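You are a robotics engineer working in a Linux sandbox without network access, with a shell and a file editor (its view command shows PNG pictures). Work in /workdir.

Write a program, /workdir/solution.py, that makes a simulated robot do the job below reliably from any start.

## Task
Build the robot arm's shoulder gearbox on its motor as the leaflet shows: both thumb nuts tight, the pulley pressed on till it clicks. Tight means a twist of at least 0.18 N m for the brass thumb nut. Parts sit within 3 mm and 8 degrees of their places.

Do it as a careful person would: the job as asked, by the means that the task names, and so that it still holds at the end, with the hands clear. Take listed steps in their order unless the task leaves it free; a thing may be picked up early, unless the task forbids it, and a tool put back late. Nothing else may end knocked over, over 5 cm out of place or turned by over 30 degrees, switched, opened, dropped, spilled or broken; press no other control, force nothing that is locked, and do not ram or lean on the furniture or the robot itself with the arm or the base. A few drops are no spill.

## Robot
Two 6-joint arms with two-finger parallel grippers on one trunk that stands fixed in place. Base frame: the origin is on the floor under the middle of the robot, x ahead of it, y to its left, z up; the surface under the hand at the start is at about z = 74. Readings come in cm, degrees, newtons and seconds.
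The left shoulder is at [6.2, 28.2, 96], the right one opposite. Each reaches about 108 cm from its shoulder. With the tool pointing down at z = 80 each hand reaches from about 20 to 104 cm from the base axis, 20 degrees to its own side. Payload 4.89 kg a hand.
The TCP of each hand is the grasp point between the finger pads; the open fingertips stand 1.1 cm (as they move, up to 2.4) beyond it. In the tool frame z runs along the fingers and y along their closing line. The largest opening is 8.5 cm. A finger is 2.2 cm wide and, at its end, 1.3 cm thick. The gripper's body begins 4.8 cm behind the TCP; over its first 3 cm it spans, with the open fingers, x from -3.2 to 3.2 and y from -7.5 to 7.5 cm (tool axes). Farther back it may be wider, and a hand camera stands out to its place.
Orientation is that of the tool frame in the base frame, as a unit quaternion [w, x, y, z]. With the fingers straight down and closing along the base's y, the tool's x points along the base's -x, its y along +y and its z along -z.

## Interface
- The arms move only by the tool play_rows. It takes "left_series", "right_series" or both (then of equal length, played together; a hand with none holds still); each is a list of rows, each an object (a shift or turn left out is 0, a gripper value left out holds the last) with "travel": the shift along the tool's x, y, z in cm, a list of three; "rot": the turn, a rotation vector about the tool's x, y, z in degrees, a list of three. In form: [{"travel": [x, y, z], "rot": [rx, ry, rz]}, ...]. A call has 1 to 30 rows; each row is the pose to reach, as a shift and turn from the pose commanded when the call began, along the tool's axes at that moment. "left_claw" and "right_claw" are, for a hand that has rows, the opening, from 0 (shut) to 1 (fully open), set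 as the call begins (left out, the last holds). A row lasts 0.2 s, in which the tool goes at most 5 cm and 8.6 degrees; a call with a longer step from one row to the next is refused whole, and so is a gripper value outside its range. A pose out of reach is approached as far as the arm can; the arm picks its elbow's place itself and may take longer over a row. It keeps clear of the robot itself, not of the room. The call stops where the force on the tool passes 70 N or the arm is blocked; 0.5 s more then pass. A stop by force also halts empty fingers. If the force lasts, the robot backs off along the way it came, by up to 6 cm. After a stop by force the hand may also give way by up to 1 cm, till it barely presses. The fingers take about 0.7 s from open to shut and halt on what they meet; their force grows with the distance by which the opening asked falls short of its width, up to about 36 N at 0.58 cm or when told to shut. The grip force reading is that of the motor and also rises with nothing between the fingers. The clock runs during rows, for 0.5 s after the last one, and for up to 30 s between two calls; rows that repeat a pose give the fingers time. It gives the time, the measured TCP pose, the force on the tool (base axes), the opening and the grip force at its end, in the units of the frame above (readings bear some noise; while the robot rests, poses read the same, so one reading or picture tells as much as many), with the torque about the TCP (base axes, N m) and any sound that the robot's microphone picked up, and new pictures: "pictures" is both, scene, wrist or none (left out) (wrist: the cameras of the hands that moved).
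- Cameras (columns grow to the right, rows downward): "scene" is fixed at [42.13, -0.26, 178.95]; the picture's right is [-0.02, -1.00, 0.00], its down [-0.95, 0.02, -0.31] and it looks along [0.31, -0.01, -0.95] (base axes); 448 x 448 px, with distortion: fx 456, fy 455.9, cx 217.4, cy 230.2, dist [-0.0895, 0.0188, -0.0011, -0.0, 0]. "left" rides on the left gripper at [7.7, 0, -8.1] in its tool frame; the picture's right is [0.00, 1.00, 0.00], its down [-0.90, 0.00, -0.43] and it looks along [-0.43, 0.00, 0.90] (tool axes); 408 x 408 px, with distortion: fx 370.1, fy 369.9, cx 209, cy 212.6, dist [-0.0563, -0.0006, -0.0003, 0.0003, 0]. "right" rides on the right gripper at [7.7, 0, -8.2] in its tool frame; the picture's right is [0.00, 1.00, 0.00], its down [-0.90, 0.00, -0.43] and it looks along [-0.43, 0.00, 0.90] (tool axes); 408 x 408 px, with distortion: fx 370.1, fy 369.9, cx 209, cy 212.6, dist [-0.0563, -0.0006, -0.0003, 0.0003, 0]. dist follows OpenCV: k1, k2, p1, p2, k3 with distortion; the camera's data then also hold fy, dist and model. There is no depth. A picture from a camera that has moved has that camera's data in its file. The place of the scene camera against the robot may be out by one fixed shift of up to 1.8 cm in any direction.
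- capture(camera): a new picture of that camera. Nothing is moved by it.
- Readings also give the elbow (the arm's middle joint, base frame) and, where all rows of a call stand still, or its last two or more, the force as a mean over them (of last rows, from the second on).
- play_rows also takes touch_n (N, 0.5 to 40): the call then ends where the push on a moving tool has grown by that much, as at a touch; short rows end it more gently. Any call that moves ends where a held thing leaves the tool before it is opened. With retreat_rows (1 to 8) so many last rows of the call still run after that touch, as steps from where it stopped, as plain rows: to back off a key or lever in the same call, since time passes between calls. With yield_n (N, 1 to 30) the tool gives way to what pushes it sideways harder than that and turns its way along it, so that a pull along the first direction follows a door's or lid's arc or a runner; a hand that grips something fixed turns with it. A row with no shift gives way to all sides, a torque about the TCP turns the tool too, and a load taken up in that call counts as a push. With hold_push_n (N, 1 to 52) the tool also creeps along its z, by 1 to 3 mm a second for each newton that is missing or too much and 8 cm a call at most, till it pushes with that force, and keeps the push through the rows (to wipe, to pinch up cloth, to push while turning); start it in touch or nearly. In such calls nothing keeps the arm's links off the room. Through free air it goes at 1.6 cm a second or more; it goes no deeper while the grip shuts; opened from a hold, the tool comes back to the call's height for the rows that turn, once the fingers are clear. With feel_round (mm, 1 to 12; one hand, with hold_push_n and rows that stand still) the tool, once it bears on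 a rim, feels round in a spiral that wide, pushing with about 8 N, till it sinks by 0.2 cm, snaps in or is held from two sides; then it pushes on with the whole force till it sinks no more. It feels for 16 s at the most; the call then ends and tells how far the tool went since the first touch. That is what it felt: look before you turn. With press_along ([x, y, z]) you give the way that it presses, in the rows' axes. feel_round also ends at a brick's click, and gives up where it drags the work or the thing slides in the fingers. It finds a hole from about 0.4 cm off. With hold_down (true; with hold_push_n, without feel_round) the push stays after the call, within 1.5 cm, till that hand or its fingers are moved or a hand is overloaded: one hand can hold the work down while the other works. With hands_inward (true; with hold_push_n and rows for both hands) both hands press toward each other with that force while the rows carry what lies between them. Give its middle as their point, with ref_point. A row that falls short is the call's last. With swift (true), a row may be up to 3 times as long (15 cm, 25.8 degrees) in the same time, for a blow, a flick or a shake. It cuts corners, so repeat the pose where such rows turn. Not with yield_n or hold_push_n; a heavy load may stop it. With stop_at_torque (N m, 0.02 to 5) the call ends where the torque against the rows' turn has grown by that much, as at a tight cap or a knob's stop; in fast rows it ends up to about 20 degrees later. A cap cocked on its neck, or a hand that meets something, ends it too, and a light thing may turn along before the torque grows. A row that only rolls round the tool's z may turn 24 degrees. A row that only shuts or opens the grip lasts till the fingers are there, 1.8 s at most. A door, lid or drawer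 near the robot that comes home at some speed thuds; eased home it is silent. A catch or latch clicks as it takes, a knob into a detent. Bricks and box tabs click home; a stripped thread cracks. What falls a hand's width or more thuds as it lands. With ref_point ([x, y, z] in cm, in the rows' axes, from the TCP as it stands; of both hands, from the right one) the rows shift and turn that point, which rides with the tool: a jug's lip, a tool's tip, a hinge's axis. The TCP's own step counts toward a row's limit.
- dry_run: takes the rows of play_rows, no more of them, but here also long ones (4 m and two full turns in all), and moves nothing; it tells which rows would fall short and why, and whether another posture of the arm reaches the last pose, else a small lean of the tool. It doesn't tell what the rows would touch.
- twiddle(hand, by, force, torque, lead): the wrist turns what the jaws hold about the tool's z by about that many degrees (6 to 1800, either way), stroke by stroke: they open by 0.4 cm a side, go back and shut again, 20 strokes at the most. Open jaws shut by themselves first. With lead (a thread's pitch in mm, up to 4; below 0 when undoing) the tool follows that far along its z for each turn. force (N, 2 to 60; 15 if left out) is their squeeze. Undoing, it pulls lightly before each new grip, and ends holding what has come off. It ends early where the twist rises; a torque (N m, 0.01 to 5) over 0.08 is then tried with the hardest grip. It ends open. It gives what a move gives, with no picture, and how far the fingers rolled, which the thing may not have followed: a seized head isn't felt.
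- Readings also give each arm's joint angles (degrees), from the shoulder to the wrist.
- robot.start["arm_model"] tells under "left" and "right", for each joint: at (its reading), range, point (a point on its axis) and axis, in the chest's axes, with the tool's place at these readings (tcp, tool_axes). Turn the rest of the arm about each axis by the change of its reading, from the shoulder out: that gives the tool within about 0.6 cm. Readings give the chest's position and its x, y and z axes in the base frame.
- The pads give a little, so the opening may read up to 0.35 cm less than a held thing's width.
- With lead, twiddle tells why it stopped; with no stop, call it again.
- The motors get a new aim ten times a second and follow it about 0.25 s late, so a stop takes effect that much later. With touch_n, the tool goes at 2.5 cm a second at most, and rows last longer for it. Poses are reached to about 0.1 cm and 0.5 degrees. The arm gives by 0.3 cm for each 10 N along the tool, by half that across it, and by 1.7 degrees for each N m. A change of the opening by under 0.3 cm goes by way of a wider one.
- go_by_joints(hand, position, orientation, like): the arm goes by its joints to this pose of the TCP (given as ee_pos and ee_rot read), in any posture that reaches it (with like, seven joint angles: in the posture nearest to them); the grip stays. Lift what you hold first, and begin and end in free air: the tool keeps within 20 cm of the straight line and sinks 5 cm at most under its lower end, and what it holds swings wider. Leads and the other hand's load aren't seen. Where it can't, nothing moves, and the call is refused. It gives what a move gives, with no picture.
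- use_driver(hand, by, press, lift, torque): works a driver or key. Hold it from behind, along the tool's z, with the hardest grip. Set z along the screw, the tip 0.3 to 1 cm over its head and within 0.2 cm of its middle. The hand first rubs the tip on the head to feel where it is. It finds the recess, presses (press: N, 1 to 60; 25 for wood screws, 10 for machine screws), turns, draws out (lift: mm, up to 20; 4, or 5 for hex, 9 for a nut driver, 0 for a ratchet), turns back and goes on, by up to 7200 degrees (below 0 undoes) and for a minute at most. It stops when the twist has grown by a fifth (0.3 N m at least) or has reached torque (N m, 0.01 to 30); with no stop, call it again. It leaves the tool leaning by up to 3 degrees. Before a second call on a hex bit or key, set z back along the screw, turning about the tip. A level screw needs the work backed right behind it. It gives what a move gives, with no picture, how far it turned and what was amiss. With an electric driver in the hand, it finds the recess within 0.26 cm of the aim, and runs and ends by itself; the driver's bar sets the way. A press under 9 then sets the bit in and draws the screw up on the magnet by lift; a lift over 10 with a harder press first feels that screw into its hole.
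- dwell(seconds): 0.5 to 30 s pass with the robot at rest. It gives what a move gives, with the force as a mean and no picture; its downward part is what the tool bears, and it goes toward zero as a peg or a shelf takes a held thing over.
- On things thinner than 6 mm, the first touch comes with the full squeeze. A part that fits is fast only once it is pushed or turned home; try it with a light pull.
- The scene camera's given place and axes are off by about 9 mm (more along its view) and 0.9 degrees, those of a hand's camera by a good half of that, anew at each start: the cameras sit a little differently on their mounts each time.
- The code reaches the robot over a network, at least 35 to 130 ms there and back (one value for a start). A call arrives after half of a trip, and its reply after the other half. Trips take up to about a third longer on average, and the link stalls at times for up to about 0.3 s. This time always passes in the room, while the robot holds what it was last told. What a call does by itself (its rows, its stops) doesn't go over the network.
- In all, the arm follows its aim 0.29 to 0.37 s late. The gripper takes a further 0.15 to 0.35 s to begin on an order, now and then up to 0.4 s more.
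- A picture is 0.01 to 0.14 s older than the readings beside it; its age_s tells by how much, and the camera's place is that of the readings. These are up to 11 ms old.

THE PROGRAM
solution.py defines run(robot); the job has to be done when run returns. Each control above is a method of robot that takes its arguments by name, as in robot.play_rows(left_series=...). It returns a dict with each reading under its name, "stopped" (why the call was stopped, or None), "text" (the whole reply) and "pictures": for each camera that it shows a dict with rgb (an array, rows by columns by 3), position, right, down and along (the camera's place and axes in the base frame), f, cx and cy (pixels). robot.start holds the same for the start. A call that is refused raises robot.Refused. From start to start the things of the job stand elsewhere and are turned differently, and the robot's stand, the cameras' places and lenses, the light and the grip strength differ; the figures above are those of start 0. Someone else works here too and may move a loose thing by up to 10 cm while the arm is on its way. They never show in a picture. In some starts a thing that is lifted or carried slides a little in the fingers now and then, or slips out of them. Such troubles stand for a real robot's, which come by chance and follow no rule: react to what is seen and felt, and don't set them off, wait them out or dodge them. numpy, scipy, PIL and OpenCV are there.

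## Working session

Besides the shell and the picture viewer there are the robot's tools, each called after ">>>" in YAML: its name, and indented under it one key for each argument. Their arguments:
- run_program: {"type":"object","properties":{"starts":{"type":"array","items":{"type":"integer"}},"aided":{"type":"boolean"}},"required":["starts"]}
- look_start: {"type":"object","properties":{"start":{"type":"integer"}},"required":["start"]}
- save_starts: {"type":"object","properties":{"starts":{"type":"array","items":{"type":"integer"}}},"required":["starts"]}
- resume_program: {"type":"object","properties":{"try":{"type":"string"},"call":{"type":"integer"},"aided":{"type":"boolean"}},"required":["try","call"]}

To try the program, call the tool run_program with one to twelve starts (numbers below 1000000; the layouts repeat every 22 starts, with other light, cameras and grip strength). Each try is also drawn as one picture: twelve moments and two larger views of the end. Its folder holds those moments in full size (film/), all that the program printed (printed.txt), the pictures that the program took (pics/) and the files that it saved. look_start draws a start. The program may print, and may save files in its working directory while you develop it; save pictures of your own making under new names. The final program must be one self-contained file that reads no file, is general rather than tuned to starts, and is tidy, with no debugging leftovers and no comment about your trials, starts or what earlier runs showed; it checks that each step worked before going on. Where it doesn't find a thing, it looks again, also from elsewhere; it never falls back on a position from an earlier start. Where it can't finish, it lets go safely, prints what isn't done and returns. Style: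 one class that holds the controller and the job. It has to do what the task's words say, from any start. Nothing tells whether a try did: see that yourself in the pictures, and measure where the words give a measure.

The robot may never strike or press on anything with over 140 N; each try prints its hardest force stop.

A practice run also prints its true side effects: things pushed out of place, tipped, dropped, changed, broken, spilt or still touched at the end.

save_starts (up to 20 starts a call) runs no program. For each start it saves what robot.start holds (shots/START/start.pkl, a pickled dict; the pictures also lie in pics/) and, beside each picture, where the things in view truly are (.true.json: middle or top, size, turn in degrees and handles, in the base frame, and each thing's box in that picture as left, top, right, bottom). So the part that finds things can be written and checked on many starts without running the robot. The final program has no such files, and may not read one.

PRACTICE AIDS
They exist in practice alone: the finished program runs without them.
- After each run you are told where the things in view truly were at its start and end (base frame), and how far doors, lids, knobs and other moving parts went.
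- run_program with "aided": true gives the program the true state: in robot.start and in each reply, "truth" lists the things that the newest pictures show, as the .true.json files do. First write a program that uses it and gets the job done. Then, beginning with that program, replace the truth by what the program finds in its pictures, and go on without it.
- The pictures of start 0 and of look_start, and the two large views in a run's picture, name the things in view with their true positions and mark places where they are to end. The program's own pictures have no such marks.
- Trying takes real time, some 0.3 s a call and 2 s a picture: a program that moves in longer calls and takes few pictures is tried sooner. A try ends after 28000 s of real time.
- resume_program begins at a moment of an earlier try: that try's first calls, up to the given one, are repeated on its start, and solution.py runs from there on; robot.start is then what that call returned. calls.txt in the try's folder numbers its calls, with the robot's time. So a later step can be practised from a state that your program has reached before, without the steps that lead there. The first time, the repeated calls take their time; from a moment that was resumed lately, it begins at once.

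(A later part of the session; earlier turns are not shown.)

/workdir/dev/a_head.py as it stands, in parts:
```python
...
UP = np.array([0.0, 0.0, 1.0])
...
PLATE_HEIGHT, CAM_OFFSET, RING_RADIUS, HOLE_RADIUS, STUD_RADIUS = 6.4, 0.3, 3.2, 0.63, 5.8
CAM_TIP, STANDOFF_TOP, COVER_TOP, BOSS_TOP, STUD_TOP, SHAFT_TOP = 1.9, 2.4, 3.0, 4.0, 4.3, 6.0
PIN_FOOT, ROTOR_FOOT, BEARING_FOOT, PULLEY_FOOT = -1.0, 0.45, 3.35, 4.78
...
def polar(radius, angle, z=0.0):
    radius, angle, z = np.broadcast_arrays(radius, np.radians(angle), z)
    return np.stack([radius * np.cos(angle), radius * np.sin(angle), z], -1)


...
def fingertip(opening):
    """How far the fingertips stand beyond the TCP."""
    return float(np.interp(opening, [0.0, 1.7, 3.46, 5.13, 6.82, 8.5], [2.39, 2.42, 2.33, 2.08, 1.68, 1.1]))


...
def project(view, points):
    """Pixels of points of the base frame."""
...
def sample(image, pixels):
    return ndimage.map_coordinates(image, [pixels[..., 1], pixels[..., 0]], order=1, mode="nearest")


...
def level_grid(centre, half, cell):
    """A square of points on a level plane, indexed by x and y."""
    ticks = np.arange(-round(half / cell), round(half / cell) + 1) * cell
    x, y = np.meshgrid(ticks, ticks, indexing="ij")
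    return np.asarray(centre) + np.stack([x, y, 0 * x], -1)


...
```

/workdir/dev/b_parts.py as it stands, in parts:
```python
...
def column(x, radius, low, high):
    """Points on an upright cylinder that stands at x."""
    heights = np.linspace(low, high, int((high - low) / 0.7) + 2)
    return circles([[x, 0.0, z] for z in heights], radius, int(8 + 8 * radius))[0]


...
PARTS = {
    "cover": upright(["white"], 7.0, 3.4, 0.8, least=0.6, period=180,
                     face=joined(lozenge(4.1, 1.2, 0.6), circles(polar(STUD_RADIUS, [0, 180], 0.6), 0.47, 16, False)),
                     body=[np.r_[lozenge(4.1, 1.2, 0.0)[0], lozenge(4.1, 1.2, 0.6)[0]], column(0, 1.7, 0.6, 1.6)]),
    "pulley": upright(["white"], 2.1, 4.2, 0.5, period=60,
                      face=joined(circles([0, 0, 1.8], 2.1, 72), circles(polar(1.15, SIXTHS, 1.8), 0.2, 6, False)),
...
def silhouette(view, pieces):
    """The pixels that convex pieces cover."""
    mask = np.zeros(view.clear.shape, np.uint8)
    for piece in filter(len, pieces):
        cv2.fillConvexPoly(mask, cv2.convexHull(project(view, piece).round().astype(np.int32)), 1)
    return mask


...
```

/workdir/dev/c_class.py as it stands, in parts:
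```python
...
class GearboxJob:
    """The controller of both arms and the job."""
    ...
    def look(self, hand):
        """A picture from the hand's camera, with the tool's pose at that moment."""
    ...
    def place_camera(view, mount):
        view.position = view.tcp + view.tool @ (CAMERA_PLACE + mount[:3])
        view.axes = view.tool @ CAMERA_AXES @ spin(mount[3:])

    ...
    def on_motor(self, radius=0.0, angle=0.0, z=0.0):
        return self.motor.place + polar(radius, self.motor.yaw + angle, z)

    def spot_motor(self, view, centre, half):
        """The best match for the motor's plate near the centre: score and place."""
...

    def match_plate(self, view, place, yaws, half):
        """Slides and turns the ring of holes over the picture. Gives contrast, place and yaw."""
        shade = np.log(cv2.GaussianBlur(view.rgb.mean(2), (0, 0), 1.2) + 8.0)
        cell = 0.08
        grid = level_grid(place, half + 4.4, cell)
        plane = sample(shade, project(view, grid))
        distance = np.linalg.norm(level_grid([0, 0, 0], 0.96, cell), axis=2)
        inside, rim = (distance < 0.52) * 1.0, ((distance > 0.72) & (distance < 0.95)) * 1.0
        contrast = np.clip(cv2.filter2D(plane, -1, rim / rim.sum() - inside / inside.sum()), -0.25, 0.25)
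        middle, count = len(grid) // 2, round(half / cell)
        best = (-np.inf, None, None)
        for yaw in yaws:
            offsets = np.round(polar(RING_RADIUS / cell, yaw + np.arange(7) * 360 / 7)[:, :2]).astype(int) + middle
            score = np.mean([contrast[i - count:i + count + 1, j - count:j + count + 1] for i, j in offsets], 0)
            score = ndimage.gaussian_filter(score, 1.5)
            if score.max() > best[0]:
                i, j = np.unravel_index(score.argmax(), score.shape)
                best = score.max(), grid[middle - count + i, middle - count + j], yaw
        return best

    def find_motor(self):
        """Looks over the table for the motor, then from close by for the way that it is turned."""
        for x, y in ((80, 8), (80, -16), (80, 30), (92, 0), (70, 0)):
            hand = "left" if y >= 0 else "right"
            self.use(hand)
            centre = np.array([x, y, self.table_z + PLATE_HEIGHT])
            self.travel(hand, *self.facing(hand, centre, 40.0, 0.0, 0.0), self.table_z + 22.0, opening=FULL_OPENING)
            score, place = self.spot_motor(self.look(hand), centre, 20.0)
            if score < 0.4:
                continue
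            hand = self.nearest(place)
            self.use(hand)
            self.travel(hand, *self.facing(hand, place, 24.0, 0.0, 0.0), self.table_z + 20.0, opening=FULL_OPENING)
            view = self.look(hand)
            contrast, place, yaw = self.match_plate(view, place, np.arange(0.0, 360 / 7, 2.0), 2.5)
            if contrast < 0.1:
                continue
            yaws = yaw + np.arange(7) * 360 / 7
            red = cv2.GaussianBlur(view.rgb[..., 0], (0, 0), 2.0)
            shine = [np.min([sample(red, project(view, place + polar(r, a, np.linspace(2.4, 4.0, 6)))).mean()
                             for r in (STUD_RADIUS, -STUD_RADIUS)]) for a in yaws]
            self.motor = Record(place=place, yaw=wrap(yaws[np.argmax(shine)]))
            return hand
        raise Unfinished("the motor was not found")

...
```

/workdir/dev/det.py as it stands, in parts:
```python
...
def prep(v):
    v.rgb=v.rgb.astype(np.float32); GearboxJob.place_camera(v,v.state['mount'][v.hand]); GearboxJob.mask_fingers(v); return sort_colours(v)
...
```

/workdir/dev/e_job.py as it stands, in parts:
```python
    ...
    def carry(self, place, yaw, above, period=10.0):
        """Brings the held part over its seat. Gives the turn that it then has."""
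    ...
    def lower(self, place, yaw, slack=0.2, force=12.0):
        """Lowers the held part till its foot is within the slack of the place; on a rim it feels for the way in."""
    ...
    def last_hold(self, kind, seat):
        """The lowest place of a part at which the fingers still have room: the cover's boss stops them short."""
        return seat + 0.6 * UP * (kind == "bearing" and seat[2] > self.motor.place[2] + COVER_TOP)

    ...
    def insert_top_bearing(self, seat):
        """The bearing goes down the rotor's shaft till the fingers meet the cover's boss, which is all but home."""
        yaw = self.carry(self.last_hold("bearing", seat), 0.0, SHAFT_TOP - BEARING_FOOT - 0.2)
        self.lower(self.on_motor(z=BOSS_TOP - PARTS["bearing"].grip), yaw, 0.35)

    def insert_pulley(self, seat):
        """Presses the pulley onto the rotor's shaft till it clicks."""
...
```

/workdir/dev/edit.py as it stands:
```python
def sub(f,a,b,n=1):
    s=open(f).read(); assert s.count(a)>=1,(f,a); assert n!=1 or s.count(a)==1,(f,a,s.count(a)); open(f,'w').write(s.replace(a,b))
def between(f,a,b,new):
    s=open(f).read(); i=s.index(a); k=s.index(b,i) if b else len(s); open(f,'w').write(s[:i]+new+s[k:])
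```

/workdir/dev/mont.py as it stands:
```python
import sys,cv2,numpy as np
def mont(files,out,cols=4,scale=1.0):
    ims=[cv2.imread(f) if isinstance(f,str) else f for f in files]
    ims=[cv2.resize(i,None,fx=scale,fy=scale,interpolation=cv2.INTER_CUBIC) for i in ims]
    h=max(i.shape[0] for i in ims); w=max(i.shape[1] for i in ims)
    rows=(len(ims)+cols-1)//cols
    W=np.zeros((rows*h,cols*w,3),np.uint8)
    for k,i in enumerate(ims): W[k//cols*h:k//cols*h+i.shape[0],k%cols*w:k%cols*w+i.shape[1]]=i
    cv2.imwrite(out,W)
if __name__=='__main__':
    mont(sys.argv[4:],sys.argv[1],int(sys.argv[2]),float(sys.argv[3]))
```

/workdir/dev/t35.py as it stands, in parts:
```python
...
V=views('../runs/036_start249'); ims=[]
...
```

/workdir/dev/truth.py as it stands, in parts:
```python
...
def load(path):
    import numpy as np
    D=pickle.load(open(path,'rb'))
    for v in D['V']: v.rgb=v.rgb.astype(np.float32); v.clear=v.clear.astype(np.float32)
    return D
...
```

```bash
cd /workdir/dev; sed -n 278,323p c_class.py; cat t35.py t36.py det.py truth.py harness.py x9.py build.sh
```

```text
        raise Unfinished("the motor was not found")

    def calibrate(self, first):
        """Looks at the motor's holes from many sides, then solves for both camera mounts and the motor."""
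        views = []
        for hand in sorted(HANDS, key=lambda h: h != first):
            self.use(hand)
            heading = self.bearing_of(hand, self.motor.place)
            for distance, yaw, lean in ((26, 0, 0), (20, 0, -25), (20, 70, 0), (20, 140, 0), (22, 60, 18),
                                        (17, 0, 10), (20, -70, 0), (20, -140, 0), (22, -60, -18)):
                position, axes = self.facing(hand, self.motor.place, distance, heading + yaw, lean)
                self.travel(hand, position, axes, self.motor.place[2] + 9.0, opening=FULL_OPENING)
                view = self.look(hand)
                contrast, place, yaw = self.match_plate(view, self.motor.place, self.motor.yaw + np.arange(-3, 4), 2.2)
                if contrast > 0.1:
                    view.holes = project(view, place + polar(RING_RADIUS, yaw + np.arange(7) * 360 / 7))
                    views.append(view)
                    self.adjust(views, 0)
            if sum(view.hand == hand for view in views) < 5:
                raise Unfinished(f"the {hand} camera could not be calibrated")
        for reach in (3.0, 2.0, 1.5):
            self.adjust(views, reach)
        self.table_z = self.motor.place[2] - PLATE_HEIGHT

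    def adjust(self, views, reach):
        """One least-squares fit of mounts and motor: to the holes' middles, or with a reach to their rims."""
        def holes(values):
            return values[12:15] + polar(RING_RADIUS, values[15] + np.arange(7) * 360 / 7)

        def misfit(values):
            rims = circles(holes(values), values[16], 24)[0]
            errors = [values[:12] * 0.3, [(values[14] - TABLE_Z - PLATE_HEIGHT) * 20.0, values[16] - HOLE_RADIUS]]
            for view, (pixels, across, contrast) in zip(views, edges):
                self.place_camera(view, values[:6] if view.hand == "left" else values[6:12])
                if reach:
                    errors.append(((project(view, rims) - pixels) * across).sum(1) * (contrast > 1.0))
                else:
                    errors.append((project(view, holes(values)) - view.holes).ravel() * 0.5)
            return np.concatenate(errors)

        values = np.r_[self.mount["left"], self.mount["right"], self.motor.place, self.motor.yaw, HOLE_RADIUS]
        model = circles(holes(values), HOLE_RADIUS, 24, outward=False)
        edges = [find_edges(view, view.rgb.mean(2), *model, reach) for view in views]
        values = least_squares(misfit, values, loss="soft_l1", f_scale=0.5, x_scale="jac", ftol=1e-5).x
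        self.mount = {"left": values[:6], "right": values[6:12]}
        self.motor = Record(place=values[12:15], yaw=values[15])
exec(open('det.py').read())
V=views('../runs/036_start249'); ims=[]
class R: start=pickle.load(open(f'/workdir/shots/7/start.pkl','rb'))
j=GearboxJob(R)
for v in V:
    prep(v); P=np.array([86,10,80.4]); s,p=j.spot_motor(v,np.array([80,8,80.4]),20.0)
    c=j.match_plate(v,P,np.arange(0,360/7,2.),2.5)
    px=project(v,P+polar(2.0,np.arange(0,360,10.))); print(v.n,v.hand,round(s,2),p,c,np.median([sample(v.rgb[...,k],px) for k in range(3)],1).round(),np.median(v.rgb.mean(2)),v.table)
    im=np.ascontiguousarray(v.rgb.astype(np.uint8)[...,::-1]); cv2.putText(im,str(v.n),(5,15),0,0.5,(0,255,255),1); ims.append(im)
mont(ims[:6],'/tmp/m.png',3,1.2)
exec(open('det.py').read())
rows=[]
for d in sorted(glob.glob('/workdir/shots/*'),key=lambda d:int(d.split('/')[-1])):
    s=pickle.load(open(d+'/start.pkl','rb')); st=int(d.split('/')[-1])
    for h in HANDS:
        rgb=s['pictures'][h]['rgb'].astype(np.float32)
        f=cv2.GaussianBlur(rgb,(0,0),1.5)+4
        m=(f[...,2]>1.12*f[...,0])&(f[...,2]>0.98*f[...,1])&(f.mean(2)>60); m[260:]=False; m=ndimage.binary_erosion(m,iterations=4)
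        t=np.median(f[m],0); g=rgb.mean(2)
        noise=1.48*np.median(abs((g-cv2.GaussianBlur(g,(0,0),2))[m]))
        # sharpness: finger edges
        a=np.hypot(*np.gradient(cv2.GaussianBlur(g,(0,0),0.5)))[250:]; b=np.hypot(*np.gradient(cv2.GaussianBlur(g,(0,0),2.5)))[250:]
        sharp=np.percentile(a,99.5)/np.percentile(b,99.5)
        rows.append((st,h=='right',*t,np.log(t[2]/t[0]),np.log(t[1])-np.log(t[0]*t[2])/2,t.mean(),noise,sharp,(rgb.max(2)>=254).mean()))
A=np.array(rows); np.save('cams.npy',A)
names=['blue','green','bright','noise','sharp','clip']
for k,n in enumerate(names):
    c=A[:,5+k]; o=np.argsort(c); print(n,np.percentile(c,[0,2,10,50,90,98,100]).round(3))
    for i in list(o[:4])+list(o[-4:]): print('    ',int(A[i,0]),'LR'[int(A[i,1])],A[i,2:5].round(),A[i,5:])
exec(''.join(open(f).read() for f in ('a_head.py','b_parts.py','c_class.py','d_stock.py','e_job.py')))
from truth import *; import glob,time,sys,re,builtins
from mont import mont
np.set_printoptions(precision=2,suppress=True,linewidth=200)
def prep(v):
    v.rgb=v.rgb.astype(np.float32); GearboxJob.place_camera(v,v.state['mount'][v.hand]); GearboxJob.mask_fingers(v); return sort_colours(v)
def surveys(folder):
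    """groups of 8 survey views"""
    V=views(folder); out=[]; i=0
    d=[np.linalg.norm(GearboxJob and (v.position[2]-74)/v.axes[2,2]) for v in V]
    while i+8<=len(V):
        if i>=18 and all(34<x<38.5 for x in d[i:i+8]) and len({v.hand for v in V[i:i+4]})==1: out.append(V[i:i+8]); i+=8
        else: i+=1
    return out
def job_for(folder,v):
    st=int(folder.split('start')[1].split('/')[0])
    class R: start=pickle.load(open(f'/workdir/shots/{st%22}/start.pkl','rb'))
    j=GearboxJob(R); S=v.state; j.motor=S['motor']; j.mount=S['mount']; j.fitted=S['fitted']; j.block=S['block']; j.table_z=j.motor.place[2]-PLATE_HEIGHT
    return st,j
def crop(v,p,r=45):
    x,y=project(v,p).astype(int)
    if not (0<x<408 and 0<y<408): return None
    return np.pad(v.rgb.astype(np.uint8),((r,r),(r,r),(0,0)))[y:y+2*r,x:x+2*r,::-1]
import json,glob,pickle
def truth(st):
    T={}
    for i in (st%22,st%22+22):
        for f in glob.glob(f'/workdir/shots/{i}/pics/*.true.json'):
            for t in json.load(open(f))['things']: T[(t['name'],tuple(t['centre']))]=t
    return list(T.values())
def load(path):
    import numpy as np
    D=pickle.load(open(path,'rb'))
    for v in D['V']: v.rgb=v.rgb.astype(np.float32); v.clear=v.clear.astype(np.float32)
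    return D
def views(folder):
    import cv2
    V=[]
    for name in sorted(glob.glob(folder+'/views*.pkl')):
        f=open(name,'rb')
        while True:
            try: v=pickle.load(f)
            except EOFError: break
            if v.rgb.ndim<3: v.rgb=cv2.imdecode(v.rgb,1)
            V.append(v)
    return V


import pickle, time, builtins, traceback, os, copy
class Spy:
    def __init__(s, robot, n=0):
        s.r=robot; s.start=robot.start; s.n=n; s.Refused=robot.Refused; s.verbose=False
    def __getattr__(s, name):
        f=getattr(s.r,name)
        def call(**k):
            r=f(**k); s.n+=1
            odd={a:b for a,b in k.items() if not a.endswith('_series') and a not in ('pictures','press_along')}
            h='left' if 'left_series' in k or k.get('hand')=='left' else 'right'
            t=r.get('text','')
            if s.verbose or r.get('stopped') or name!='play_rows' or 'hold_push_n' in k or any(w in t for w in ('heard','short')):
                extra=[l for l in t.split('\n') if not l.split(':')[0].strip().startswith(('time','left_','right_','chest','left joints','right joints'))]
                print('   #%d t=%.1f %s %s %s pos=%s F=%s w=%s |'%(s.n,r.get('time',0),name,h[0],odd,r.get(h+'_ee_pos'),r.get(h+'_force'),r.get(h+'_grip_width')),' '.join(extra).replace('the force on the tool changed by as much as was asked; the commanded pose now lies on the row\'s line, as far along as the tool got','TOUCH')[:500])
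            return r
        return call
def setup(robot):
    out=open('out.txt','w')
    def pr(*a):
        builtins.print(*[round(float(x),2) if isinstance(x,(float,np.floating)) else x for x in a],file=out,flush=True)
        if isinstance(a[0],str) and a[0].startswith(('The ','Trouble')): builtins.print(*a)
    globals()['print']=pr
    np.set_printoptions(precision=2,suppress=True,linewidth=200)
    j=GearboxJob(Spy(robot)); look=j.look; log=Record(n=0,f=None)
    def look2(h):
        v=look(h); c=copy.copy(v); c.n=j.robot.n; c.rgb=cv2.imencode('.webp',v.rgb.astype(np.uint8),[cv2.IMWRITE_WEBP_QUALITY,101])[1]; c.clear=None
        c.state=copy.deepcopy(dict(motor=j.motor,mount=j.mount,held=j.held,foot=j.foot() if j.held else None,parts=j.parts,fitted=j.fitted,block=j.block))
        if log.n%120==0: log.f=open('views%02d.pkl'%(log.n//120),'wb')
        log.n+=1; pickle.dump(c,log.f); log.f.flush(); return v
    j.look=look2
    G=globals(); s0=G['sight']; d0=G['find_drive_pins']
    def sight2(view,kind,place,reach):
        s=s0(view,kind,place,reach); print({0.6:'locate2',1.5:'locate',0.7:'in hand',0.8:'inspect'}.get(reach,'sight'),j.robot.n,kind,place,s.place-place,s.yaw,s.score,s.share); return s
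    def d2(*a):
        r=d0(*a); print('drive pins',j.robot.n,*r); return r
    G['sight']=sight2; G['find_drive_pins']=d2
    def wrap_(name,before=None,after=None):
        f=getattr(j,name)
        def g(*a,**k):
            if before: before(*a,**k)
            r=f(*a,**k)
            if after: after(r,*a,**k)
            return r
        setattr(j,name,g)
    wrap_('calibrate',after=lambda r,*a: print('motor',j.motor.place,j.motor.yaw))
    show=lambda P: [(p.kind,(p.place-[0,0,j.table_z]).round(1).tolist(),round(float(getattr(p,'score',0)),2)) for p in P]
    wrap_('map_table',after=lambda r,v: print('survey',j.robot.n,j.missing(),len(j.parts),show([p for p in r if not any(p is q for q in j.parts)])))
    wrap_('search_all',after=lambda r,v: print('search_all',j.robot.n,j.missing(),show(r)))
    wrap_('search',after=lambda r,v,names,g,h: len(g)<100 and len(h)<20 and print('search',j.robot.n,len(v),show(r)))
    wrap_('examine',after=lambda r,p: print('examine',j.robot.n,show([p]),'->',r and show([r]),r and r.yaw))
    wrap_('drag',before=lambda p: print('drag',j.robot.n,show([p])),after=lambda r,p: print('dragged',j.robot.n,show([p])))
    wrap_('put_aside',before=lambda f: print('put_aside',j.robot.n,j.held.kind,j.foot()),after=lambda r,f: print('put down',j.robot.n,show(j.parts[-1:])))
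    wrap_('take_stock',after=lambda r: print('stock',j.robot.n,j.missing(),[(p.kind,p.place[:2].round(1).tolist()) for p in j.parts]))
    wrap_('pick',before=lambda g: print('pick',j.robot.n,j.now['time'],g.part.kind,g.part.place,g.hand,g.rank,j.angles(g.hand,g.position,g.axes),g.room),after=lambda r,g: print('gripped',j.robot.n,j.held.width,j.held.offset,j.now[g.hand+'_grasp_force']))
    wrap_('lower',after=lambda r,p,*a: print('lowered',j.robot.n,j.held.kind,j.foot()-p,j.force(j.held.hand),j.angles(j.held.hand,*j.pose(j.held.hand))))
    wrap_('release',before=lambda: print('release',j.robot.n,j.held.kind,j.foot()))
    wrap_('fit',after=lambda r,k,*a: print('FITTED',k,len(j.fitted),j.now['time']))
    return j
def run(robot):
    j=setup(robot)
    try: experiment(j)
    except Exception: print(traceback.format_exc())
def experiment(j):
    j.run()
    print('DONE',j.now['time'],j.robot.n)
#!/bin/bash
cd /workdir/dev; cat a_head.py b_parts.py c_class.py d_stock.py e_job.py harness.py $1 > ../solution.py; python -m py_compile ../solution.py && echo built
```

```bash
cd /workdir/dev; export OMP_NUM_THREADS=1; cat > t37.py <<'EOF'
exec(open('det.py').read())
import os
# first views of all harness runs: colour of plate, brass, table
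out=[]
for d in sorted(glob.glob('../runs/0*_start*')):
    fs=sorted(glob.glob(d+'/views*.pkl'))
    if not fs: continue
    try:
        f=open(fs[0],'rb'); V=[]
        for k in range(25):
            try: V.append(pickle.load(f))
            except EOFError: break
        v=V[0]
        if v.n>6: continue
        if v.rgb.ndim<3: v.rgb=cv2.imdecode(v.rgb,1)
        m=V[-1].state['motor']
        out.append((d,v,m))
    except Exception as e: print(d,e)
print(len(out), len({d.split('start')[1] for d,_,_ in out}))
pickle.dump(out,open('/tmp/first.pkl','wb'))
EOF
python t37.py; python t35.py
```

```text
../runs/021_start0 list index out of range
107 97
4 left 0.01 [ 78.56 -11.8   80.4 ] (np.float32(0.24991734), array([86.4 ,  9.68, 80.4 ]), np.float64(14.0)) [ 73.  87. 105.] 166.66667 [115. 172. 231.]
8 right 0.01 [ 75.2  -10.72  80.4 ] (np.float32(0.10869561), array([86.4 ,  9.44, 80.4 ]), np.float64(2.0)) [ 86.  94. 105.] 174.0 [133. 180. 227.]
12 left 0.0 [86.24  9.68 80.4 ] (np.float32(0.24996263), array([86.48,  9.68, 80.4 ]), np.float64(12.0)) [59. 71. 86.] 147.33333 [103. 153. 206.]
14 left 0.0 [96.08  3.44 80.4 ] (np.float32(0.24993885), array([86.48,  9.76, 80.4 ]), np.float64(12.0)) [ 71.  85. 103.] 167.0 [114. 170. 228.]
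17 left 0.0 [75.08 -8.56 80.4 ] (np.float32(0.24995987), array([86.24,  9.6 , 80.4 ]), np.float64(12.0)) [64. 75. 91.] 143.33333 [103. 154. 207.]
```

View /tmp/m.png

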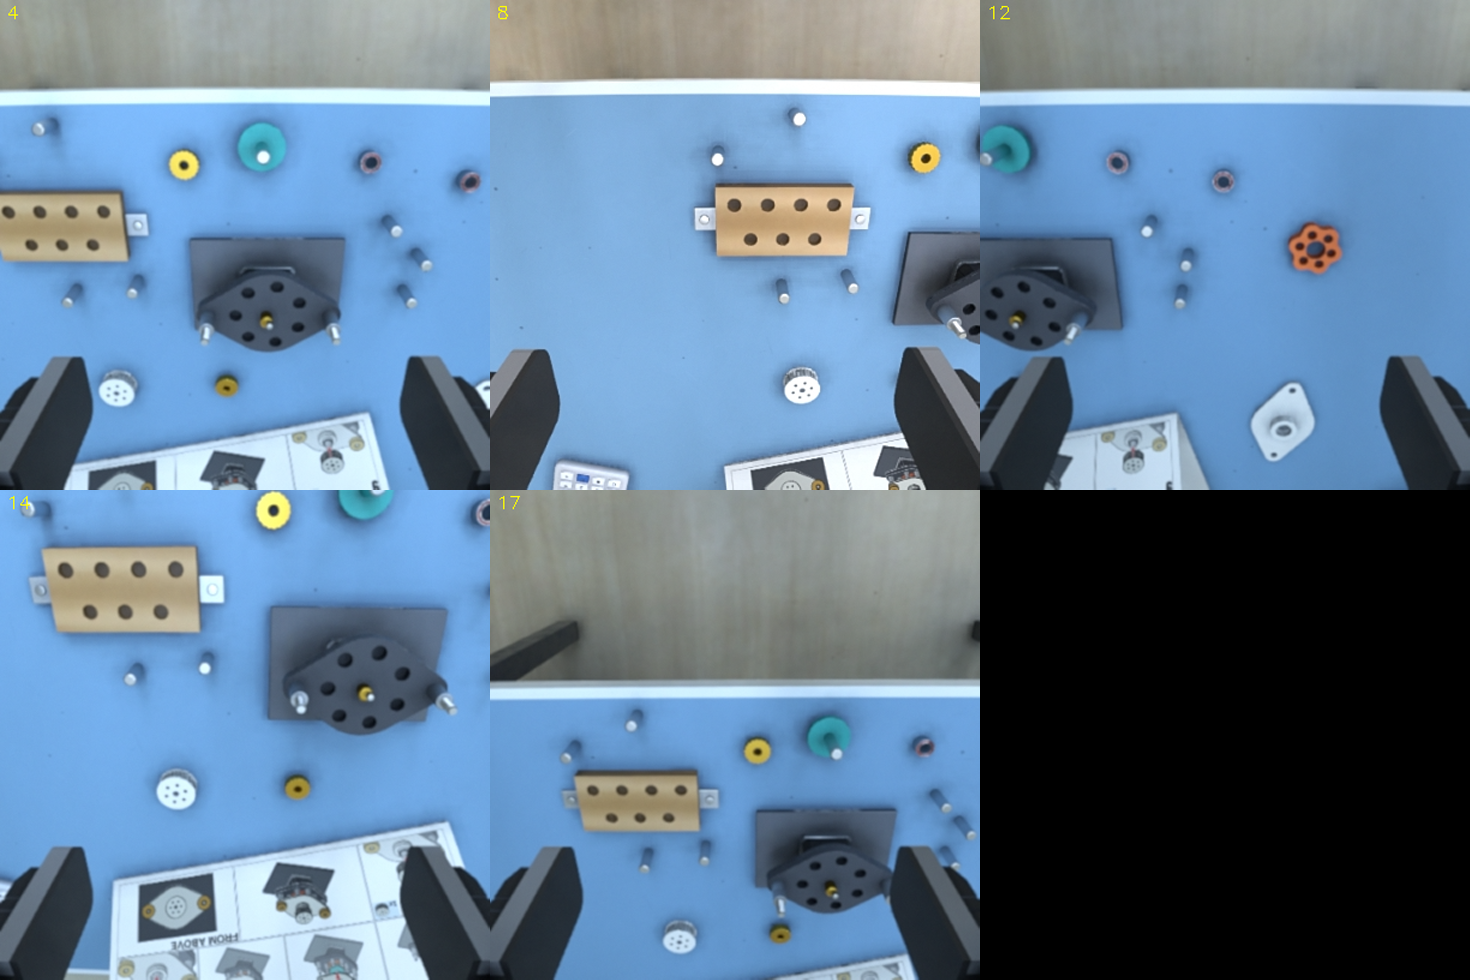

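```bash
cd /workdir/dev; export OMP_NUM_THREADS=1; cat > t38.py <<'EOF'
exec(open('det.py').read())
from multiprocessing import Pool
F=pickle.load(open('/tmp/first.pkl','rb'))
class R: start=pickle.load(open(f'/workdir/shots/7/start.pkl','rb'))
j=GearboxJob(R)
def one(i):
    d,v,m=F[i]; prep(v); C=np.array([80,8,80.4]); t=time.time()
    c,p,y=j.match_plate(v,C,np.arange(0,360/7,3.),20.0); t=time.time()-t
    err=np.linalg.norm((p-m.place)[:2]) if m else -1
    # paint over the motor
    w=copy.copy(v); w.rgb=v.rgb.copy(); w.rgb[silhouette(v,[p+column(0,5.0,0,0.1)])>0]=80
    c2,p2,_=j.match_plate(w,C,np.arange(0,360/7,3.),20.0)
    return d,c,err,c2,p2,t
import copy
with Pool(2) as P: A=P.map(one,range(len(F)))
print(np.percentile([a[1] for a in A],[0,5,50,100]).round(3),np.percentile([a[2] for a in A],[0,5,50,100]),np.percentile([a[3] for a in A],[0,50,95,100]).round(3),A[0][5])
for a in sorted(A,key=lambda a:a[1])[:5]+sorted(A,key=lambda a:-a[3])[:5]: print(a)
EOF
python t38.py
```

```text
[0.19 0.25 0.25 0.25] [-1.    0.14  0.51  1.43] [0.1  0.14 0.18 0.2 ] 0.3029916286468506
('../runs/023_start0', np.float32(0.18923658), -1, np.float32(0.13930666), array([90.48, 13.2 , 80.4 ]), 0.3029916286468506)
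('../runs/028_start58', np.float32(0.24427854), np.float64(0.842565691810118), np.float32(0.14782205), array([99.12, -5.44, 80.4 ]), 0.30689191818237305)
('../runs/036_start250', np.float32(0.24939975), np.float64(0.9651605190378149), np.float32(0.14456175), array([ 92.  , -11.44,  80.4 ]), 0.3356606960296631)
('../runs/030_start125', np.float32(0.2496079), np.float64(1.3429217973150878), np.float32(0.16034667), array([90.96, 27.52, 80.4 ]), 0.2901012897491455)
('../runs/036_start236', np.float32(0.24968262), np.float64(0.9795608431609334), np.float32(0.1823798), array([100.  , -10.16,  80.4 ]), 0.25809597969055176)
('../runs/036_start245', np.float32(0.24991913), np.float64(0.4939026413817187), np.float32(0.2050545), array([100.  ,   2.24,  80.4 ]), 0.5541093349456787)
('../runs/028_start57', np.float32(0.24989796), np.float64(0.9592205633477282), np.float32(0.2037724), array([99.76, 13.04, 80.4 ]), 0.2892141342163086)
('../runs/029_start113', np.float32(0.24991022), np.float64(0.7616382992505121), np.float32(0.20247036), array([99.36,  1.84, 80.4 ]), 0.3142542839050293)
('../runs/027_start3', np.float32(0.24989147), np.float64(0.5058532684047412), np.float32(0.1928934), array([99.6 ,  1.92, 80.4 ]), 0.28305578231811523)
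('../runs/031_start223', np.float32(0.24987333), np.float64(0.2808840269792836), np.float32(0.18572767), array([100.  ,   1.36,  80.4 ]), 0.27669215202331543)
```

```bash
cd /workdir/dev; export OMP_NUM_THREADS=1; cat > t38.py <<'EOF'
exec(open('det.py').read())
from multiprocessing import Pool
import copy
F=[f for f in pickle.load(open('/tmp/first.pkl','rb')) if f[2]]
def mp(view, place, yaws, half, clip, mode):
    shade = np.log(cv2.GaussianBlur(view.rgb.mean(2), (0, 0), 1.2) + 8.0)
    cell = 0.08
    grid = level_grid(place, half + 4.4, cell)
    plane = sample(shade, project(view, grid))
    distance = np.linalg.norm(level_grid([0, 0, 0], 0.96, cell), axis=2)
    inside, rim = (distance < 0.52) * 1.0, ((distance > 0.72) & (distance < 0.95)) * 1.0
    if mode: raw=cv2.erode(plane,rim.astype(np.uint8))-cv2.filter2D(plane,-1,inside/inside.sum())
    else: raw=cv2.filter2D(plane, -1, rim / rim.sum() - inside / inside.sum())
    contrast = np.clip(raw, -clip, clip)
    middle, count = len(grid) // 2, round(half / cell)
    best = (-np.inf, None, None)
    for yaw in yaws:
        offsets = np.round(polar(RING_RADIUS / cell, yaw + np.arange(7) * 360 / 7)[:, :2]).astype(int) + middle
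        score = np.mean([contrast[i - count:i + count + 1, j - count:j + count + 1] for i, j in offsets], 0)
        score = ndimage.gaussian_filter(score, 1.5)
        if score.max() > best[0]:
            i, j = np.unravel_index(score.argmax(), score.shape)
            best = score.max(), grid[middle - count + i, middle - count + j], yaw
    return best
def one(i):
    d,v,m=F[i]; prep(v); C=np.array([80,8,80.4]); out=[]
    w=copy.copy(v); w.rgb=v.rgb.copy(); w.rgb[silhouette(v,[m.place+column(0,5.5,0,0.1)])>0]=80
    for clip,mode in ((0.25,0),(0.45,0),(0.25,1)):
        c,p,y=mp(v,C,np.arange(0,360/7,3.),20.0,clip,mode)
        c2,p2,_=mp(w,C,np.arange(0,360/7,3.),20.0,clip,mode)
        out.append((c,np.linalg.norm((p-m.place)[:2]),c2))
    return out
with Pool(2) as P: A=np.array(P.map(one,range(len(F))))
np.set_printoptions(precision=3)
for k in range(3): print(np.percentile(A[:,k,0],[0,5,50,100]),A[:,k,1].max(),np.percentile(A[:,k,2],[0,50,95,100]))
EOF
python t38.py
```

```text
[0.244 0.25  0.25  0.25 ] 1.4291076594323258 [0.105 0.146 0.183 0.205]
[0.405 0.437 0.445 0.449] 1.4148685367889975 [0.126 0.175 0.217 0.26 ]
[0.093 0.113 0.159 0.189] 1.4148685367889975 [0.    0.012 0.034 0.042]
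```

```bash
cd /workdir/dev; export OMP_NUM_THREADS=1; cat edit.py; grep -n "def spot_motor" c_class.py; grep -n "0.35)" e_job.py
```

```text
def sub(f,a,b,n=1):
    s=open(f).read(); assert s.count(a)>=1,(f,a); assert n!=1 or s.count(a)==1,(f,a,s.count(a)); open(f,'w').write(s.replace(a,b))
def between(f,a,b,new):
    s=open(f).read(); i=s.index(a); k=s.index(b,i) if b else len(s); open(f,'w').write(s[:i]+new+s[k:])
219:    def spot_motor(self, view, centre, half):
81:        outline = np.concatenate([share * np.concatenate(PARTS[kind].body) for share in (1.0, 0.7, 0.35)])
427:        self.lower(self.on_motor(z=BOSS_TOP - PARTS["bearing"].grip), yaw, 0.35)
```

```bash
cd /workdir/dev; export OMP_NUM_THREADS=1; python - <<'EOF'
from edit import *
between('c_class.py','    def spot_motor(','    def match_plate(','')
sub('c_class.py',"inside / inside.sum()), -0.25, 0.25)","inside / inside.sum()), -0.45, 0.45)")
sub('c_class.py',"""        \"\"\"Looks over the table for the motor, then from close by for the way that it is turned.\"\"\"
""","""        \"\"\"Looks over the table for the motor, then from close by for the way that it is turned.\"\"\"
        turns = np.arange(0.0, 360 / 7, 2.0)
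""")
sub('c_class.py',"""            score, place = self.spot_motor(self.look(hand), centre, 20.0)
            if score < 0.4:
""","""            contrast, place, _ = self.match_plate(self.look(hand), centre, turns, 20.0)
            if contrast < 0.3:
""")
sub('c_class.py',"""self.match_plate(view, place, np.arange(0.0, 360 / 7, 2.0), 2.5)
            if contrast < 0.1:""","""self.match_plate(view, place, turns, 2.5)
            if contrast < 0.3:""")
sub('c_class.py',"if contrast > 0.1:","if contrast > 0.2:")
sub('e_job.py',"""        yaw = self.carry(self.last_hold("bearing", seat), 0.0, SHAFT_TOP - BEARING_FOOT - 0.2)
        self.lower(self.on_motor(z=BOSS_TOP - PARTS["bearing"].grip), yaw, 0.35)
""","""        yaw = self.carry(self.last_hold("bearing", seat), 0.0, SHAFT_TOP - BEARING_FOOT - 0.2)
        tips = (fingertip(self.held.width) * UP - self.held.offset) @ self.held.frame
        self.lower(self.on_motor(z=BOSS_TOP - tips[2]), yaw)
""")
EOF
cat > t39.py <<'EOF'
exec(open('det.py').read())
from multiprocessing import Pool
class R: start=pickle.load(open(f'/workdir/shots/7/start.pkl','rb'))
j=GearboxJob(R)
def one(d):
    f=open(d+'/views00.pkl','rb'); V=[]
    for k in range(22):
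        try: v=pickle.load(f)
        except EOFError: return d,np.ones((19,2))*[1,0]
        V.append(v)
    m=V[-1].state['motor']; mount=V[-1].state['mount']; out=[]
    for v in V[1:20]:
        if v.rgb.ndim<3: v.rgb=cv2.imdecode(v.rgb,1)
        v.rgb=v.rgb.astype(np.float32); GearboxJob.place_camera(v,mount[v.hand])
        c,p,y=j.match_plate(v,m.place,m.yaw+np.arange(-3,4),2.2)
        out.append((c,np.linalg.norm(p-m.place)))
    return d,np.array(out)
D=[d for r in ('029','030','031','034','036') for d in sorted(glob.glob(f'../runs/{r}_start*'))]
with Pool(2) as P: A=P.map(one,D)
np.set_printoptions(precision=3)
X=np.array([a for _,a in A]); print(X.shape); print(X[:,:,0].min(0)); print(X[:,:,1].max(0))
EOF
python t39.py; grep -h "lowered.*bearing" ../runs/03[0146]_start*/out.txt | awk 'NR%2==0' | head -30
```

```text
(60, 19, 2)
[0.445 0.445 0.448 0.445 0.448 0.347 0.414 0.445 0.448 0.356 0.444 0.449 0.446 0.44  0.371 0.421 0.446 0.433 0.443]
[0.179 0.179 0.179 0.179 0.226 0.16  0.113 0.179 0.179 0.358 0.179 0.113 0.179 0.179 0.226 0.16  0.179 0.179 0.179]
lowered 860 bearing [ 0.   -0.02 -0.05] [-0.1 -1.4  6.3] [-9.76 -0.22  0.13]
lowered 568 bearing [ 0.03 -0.02  0.  ] [-0.7 -1.2  0.6] [19.81  0.05  0.36]
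lowered 644 bearing [0.02 0.02 0.02] [-1.5 -0.5  6.6] [20.04 -0.38  0.17]
lowered 842 bearing [ 0.   -0.02  0.03] [-2.1  0.2  7.3] [-20.04   0.25   0.07]
lowered 586 bearing [-0.01 -0.04  0.13] [-0.6  2.8  9.3] [-19.92  -0.41   0.3 ]
lowered 549 bearing [-0.09 -0.01  0.11] [2.  0.7 7.6] [-9.4  -0.21  0.25]
lowered 509 bearing [-0.03 -0.    0.06] [-2.8 -0.1  6.5] [-20.04  -0.49  -0.15]
lowered 595 bearing [0.03 0.02 0.  ] [-2.9 -0.2  7.3] [-10.21  -0.35  -0.08]
lowered 642 bearing [ 0.   -0.01  0.12] [-1.1  0.4 -0.1] [-9.18 -0.46  0.04]
lowered 565 bearing [0.01 0.   0.1 ] [ 0.1 -0.3  0.6] [-19.81  -0.23   0.04]
lowered 634 bearing [ 0.04 -0.01  0.12] [-0.1  0.5  1.6] [-20.04  -0.04  -0.23]
lowered 716 bearing [0.01 0.07 0.19] [0.5 0.  0.9] [-10.56  -0.8    0.07]
lowered 500 bearing [0.06 0.06 0.09] [0.2 0.1 1.9] [-10.1   -0.24  -0.09]
lowered 608 bearing [ 0.01 -0.03  0.14] [-0.3 -0.1 -0.2] [-19.7   -0.13  -0.09]
lowered 622 bearing [-0.01  0.01  0.13] [-2.   0.4  9.9] [-9.98 -0.1   0.12]
lowered 581 bearing [0.02 0.   0.08] [-0.7  0.2  1.2] [-9.52  0.    0.  ]
lowered 534 bearing [0.04 0.03 0.02] [-1.3  0.3  6.2] [-19.92   0.34  -0.06]
lowered 533 bearing [ 0.   -0.02  0.09] [ 0.8 -1.9  0.5] [20.04 -0.11 -0.02]
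lowered 511 bearing [-0.12 -0.05 -0.  ] [ 0.4 -0.3  0.8] [-20.39  -0.83  -0.08]
lowered 566 bearing [-0.06  0.01  0.04] [-0.7  0.5  1. ] [-9.76  0.23 -0.02]
lowered 502 bearing [-0.    0.09  0.01] [0.5 1.1 1. ] [19.7   0.23  0.04]
lowered 666 bearing [ 0.03  0.02 -0.03] [-1.1 -0.5  5.6] [-9.98 -0.23  0.02]
lowered 656 bearing [-0.01  0.    0.11] [-0.9  0.   1.1] [-20.28   0.     0.  ]
lowered 540 bearing [0.04 0.01 0.1 ] [ 1.1 -0.2  1.1] [-10.56  -0.32   0.26]
lowered 600 bearing [ 0.02 -0.02  0.07] [ 0.4 -0.2  0.9] [-9.87 -0.25 -0.21]
lowered 627 bearing [-0.07  0.02  0.15] [ 0.4 -0.1  2. ] [-9.64  0.23 -0.02]
lowered 541 bearing [-0.01 -0.02  0.05] [ 0.1 -0.4  1.9] [19.58  0.23  0.04]
lowered 695 bearing [0.   0.06 0.1 ] [-0.5  0.1  1.2] [19.7  -0.24 -0.62]
lowered 678 bearing [-0.04  0.03  0.08] [0.3 0.3 1.4] [-19.7    0.09  -0.13]
lowered 106 bearing [ 0.01  0.08 -0.01] [1.5 2.2 7. ] [-90.32  -0.24   0.08]
```

```bash
cd /workdir/dev; export OMP_NUM_THREADS=1; python - <<'EOF'
from edit import *
sub('e_job.py',"""        tips = (fingertip(self.held.width) * UP - self.held.offset) @ self.held.frame
        self.lower(self.on_motor(z=BOSS_TOP - tips[2]), yaw)
""","""        tips = np.array([[x, 0.0, fingertip(self.held.width)] for x in (-1.1, 1.1)])
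        self.lower(self.on_motor(z=BOSS_TOP - ((tips - self.held.offset) @ self.held.frame)[:, 2].min()), yaw)
""")
EOF
for d in ../runs/03[46]_start*; do echo -n "$d "; grep -E "^gripped|^lowered.*bearing|^FITTED" $d/out.txt | awk '/FITTED nut 13/{f=1;next} f&&/FITTED bearing/{exit} f{printf "%s | ", $0}'; echo; done
python - <<'EOF'
import numpy as np,pickle,cv2
from mont import mont
ims=[]
for st,h in ((1138,'left'),(1108,'right'),(1090,'left'),(1053,'left'),(1043,'left'),(1074,'left'),(1116,'left'),(1061,'right'),(1013,'left'),(1082,'left'),(1111,'right'),(1088,'left')):
    im=np.ascontiguousarray(pickle.load(open(f'/workdir/shots/{st}/start.pkl','rb'))['pictures'][h]['rgb'][...,::-1]); cv2.putText(im,f'{st}{h[0]}',(5,15),0,0.5,(0,255,255),1); ims.append(im)
mont(ims,'/tmp/m.png',4,0.9)
EOF
```

```text
../runs/034_start130 gripped 588 2.0 [-0.1   0.    2.94] 22.9 | lowered 600 bearing [ 0.02 -0.02  0.07] [ 0.4 -0.2  0.9] [-9.87 -0.25 -0.21] | 
../runs/034_start232 gripped 615 1.97 [ 0.01 -0.    2.85] 26.1 | lowered 627 bearing [-0.07  0.02  0.15] [ 0.4 -0.1  2. ] [-9.64  0.23 -0.02] | 
../runs/034_start233 gripped 511 2.02 [0.35 0.   3.04] 45.3 | gripped 530 2.0 [ 0.02 -0.    2.92] 44.4 | lowered 541 bearing [-0.01 -0.02  0.05] [ 0.1 -0.4  1.9] [19.58  0.23  0.04] | 
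../runs/034_start234 gripped 664 2.0 [1.06 0.   2.93] 42.8 | gripped 683 1.92 [-0.07 -0.    2.91] 42.8 | lowered 695 bearing [0.   0.06 0.1 ] [-0.5  0.1  1.2] [19.7  -0.24 -0.62] | 
../runs/034_start235 gripped 624 1.99 [ 0.04 -0.    2.74] 40.5 | gripped 667 1.98 [ 0.05 -0.    2.91] 40.9 | lowered 678 bearing [-0.04  0.03  0.08] [0.3 0.3 1.4] [-19.7    0.09  -0.13] | 
../runs/034_start236 
../runs/034_start237 gripped 872 1.92 [-0.12 -0.    2.89] 39.6 | lowered 883 bearing [ 0.02 -0.02  0.09] [-2.8 -0.2  8.1] [-9.87 -0.21  0.25] | 
../runs/034_start238 gripped 705 2.0 [0.   0.   2.91] 37.7 | lowered 717 bearing [-0.1  -0.01  0.07] [-0.7  0.6  1.5] [-19.45  -0.72  -0.11] | 
../runs/034_start239 gripped 833 1.98 [0.01 0.   2.94] 27.9 | lowered 845 bearing [-0.01 -0.01  0.07] [-0.7 -0.4  0.9] [-9.87 -0.07  0.47] | 
../runs/034_start240 
../runs/034_start241 gripped 671 1.98 [0.   0.   2.96] 22.7 | lowered 683 bearing [ 0.04 -0.06  0.03] [-1.6  1.8  6.5] [-20.04  -0.36  -0.05] | 
../runs/034_start243 gripped 590 1.97 [-0.08 -0.    2.76] 40.4 | gripped 631 1.96 [0.13 0.   2.83] 40.7 | lowered 643 bearing [-0.2  -0.02  0.18] [0.6 0.3 2. ] [-20.15  -0.13  -0.09] | 
../runs/036_start236 gripped 883 2.0 [-0.01 -0.    2.95] 24.5 | lowered 894 bearing [0.   0.   0.05] [0.  0.4 0.9] [-19.92  -0.52   0.32] | 
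../runs/036_start240 gripped 627 1.99 [-0.01 -0.    2.98] 21.9 | lowered 639 bearing [-0.06 -0.02 -0.04] [-4.3  0.   6.3] [-9.64  0.01  0.11] | 
../runs/036_start244 gripped 810 1.95 [0.05 0.   2.84] 32.3 | gripped 854 1.92 [-0.11  0.    2.81] 31.9 | lowered 865 bearing [-0.13 -0.05  0.19] [0.9 0.2 1.7] [-9.87 -0.69  0.06] | 
../runs/036_start245 gripped 689 1.92 [0.02 0.   2.86] 32.5 | lowered 701 bearing [-0.    0.03  0.12] [ 0.2 -0.9  0.4] [-9.87  0.46 -0.04] | 
../runs/036_start246 gripped 515 1.97 [-0.02 -0.    3.02] 33.9 | lowered 527 bearing [-0.01 -0.   -0.06] [-2.1  0.1  7. ] [-19.7    0.02   0.11] | 
../runs/036_start247 gripped 523 1.99 [0.01 0.   2.94] 32.8 | lowered 534 bearing [-0.    0.01 -0.  ] [-1.   0.3  0.4] [19.81 -0.25  0.07] | 
../runs/036_start248 gripped 566 2.01 [ 0.06 -0.    3.02] 28.9 | gripped 610 1.97 [ 0.13 -0.    2.99] 28.6 | lowered 621 bearing [-0.01 -0.02 -0.  ] [-1.7  1.1  7.1] [-20.51   0.     0.  ] | 
../runs/036_start249 
../runs/036_start250 gripped 490 1.98 [0.03 0.   2.96] 43.7 | lowered 501 bearing [-0.03 -0.    0.01] [-0.5 -1.5  0.7] [19.81 -0.39 -0.42] | 
../runs/036_start251 gripped 658 1.95 [-0.05 -0.    2.94] 32.6 | lowered 670 bearing [-0.01  0.06  0.08] [-0.8  0.5  0.3] [-9.87  0.34 -0.03] | 
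../runs/036_start252 gripped 562 1.99 [ 0.04 -0.    2.91] 23.7 | lowered 574 bearing [-0.03  0.01  0.07] [-0.3  0.6  0.4] [-20.15  -0.25  -0.07] | 
../runs/036_start253 gripped 539 1.98 [-0.01  0.    2.98] 22.0 | lowered 550 bearing [ 0.01 -0.04  0.28] [-2.2  0.4 11.2] [-9.87 -0.02 -0.23] | gripped 673 2.01 [-0.01  0.    2.94] 21.8 | gripped 691 1.96 [-0.12 -0.    2.96] 21.5 | lowered 702 bearing [0.   0.03 0.02] [-2.3  1.2  7.9] [-9.98  0.02  0.23] | 
```

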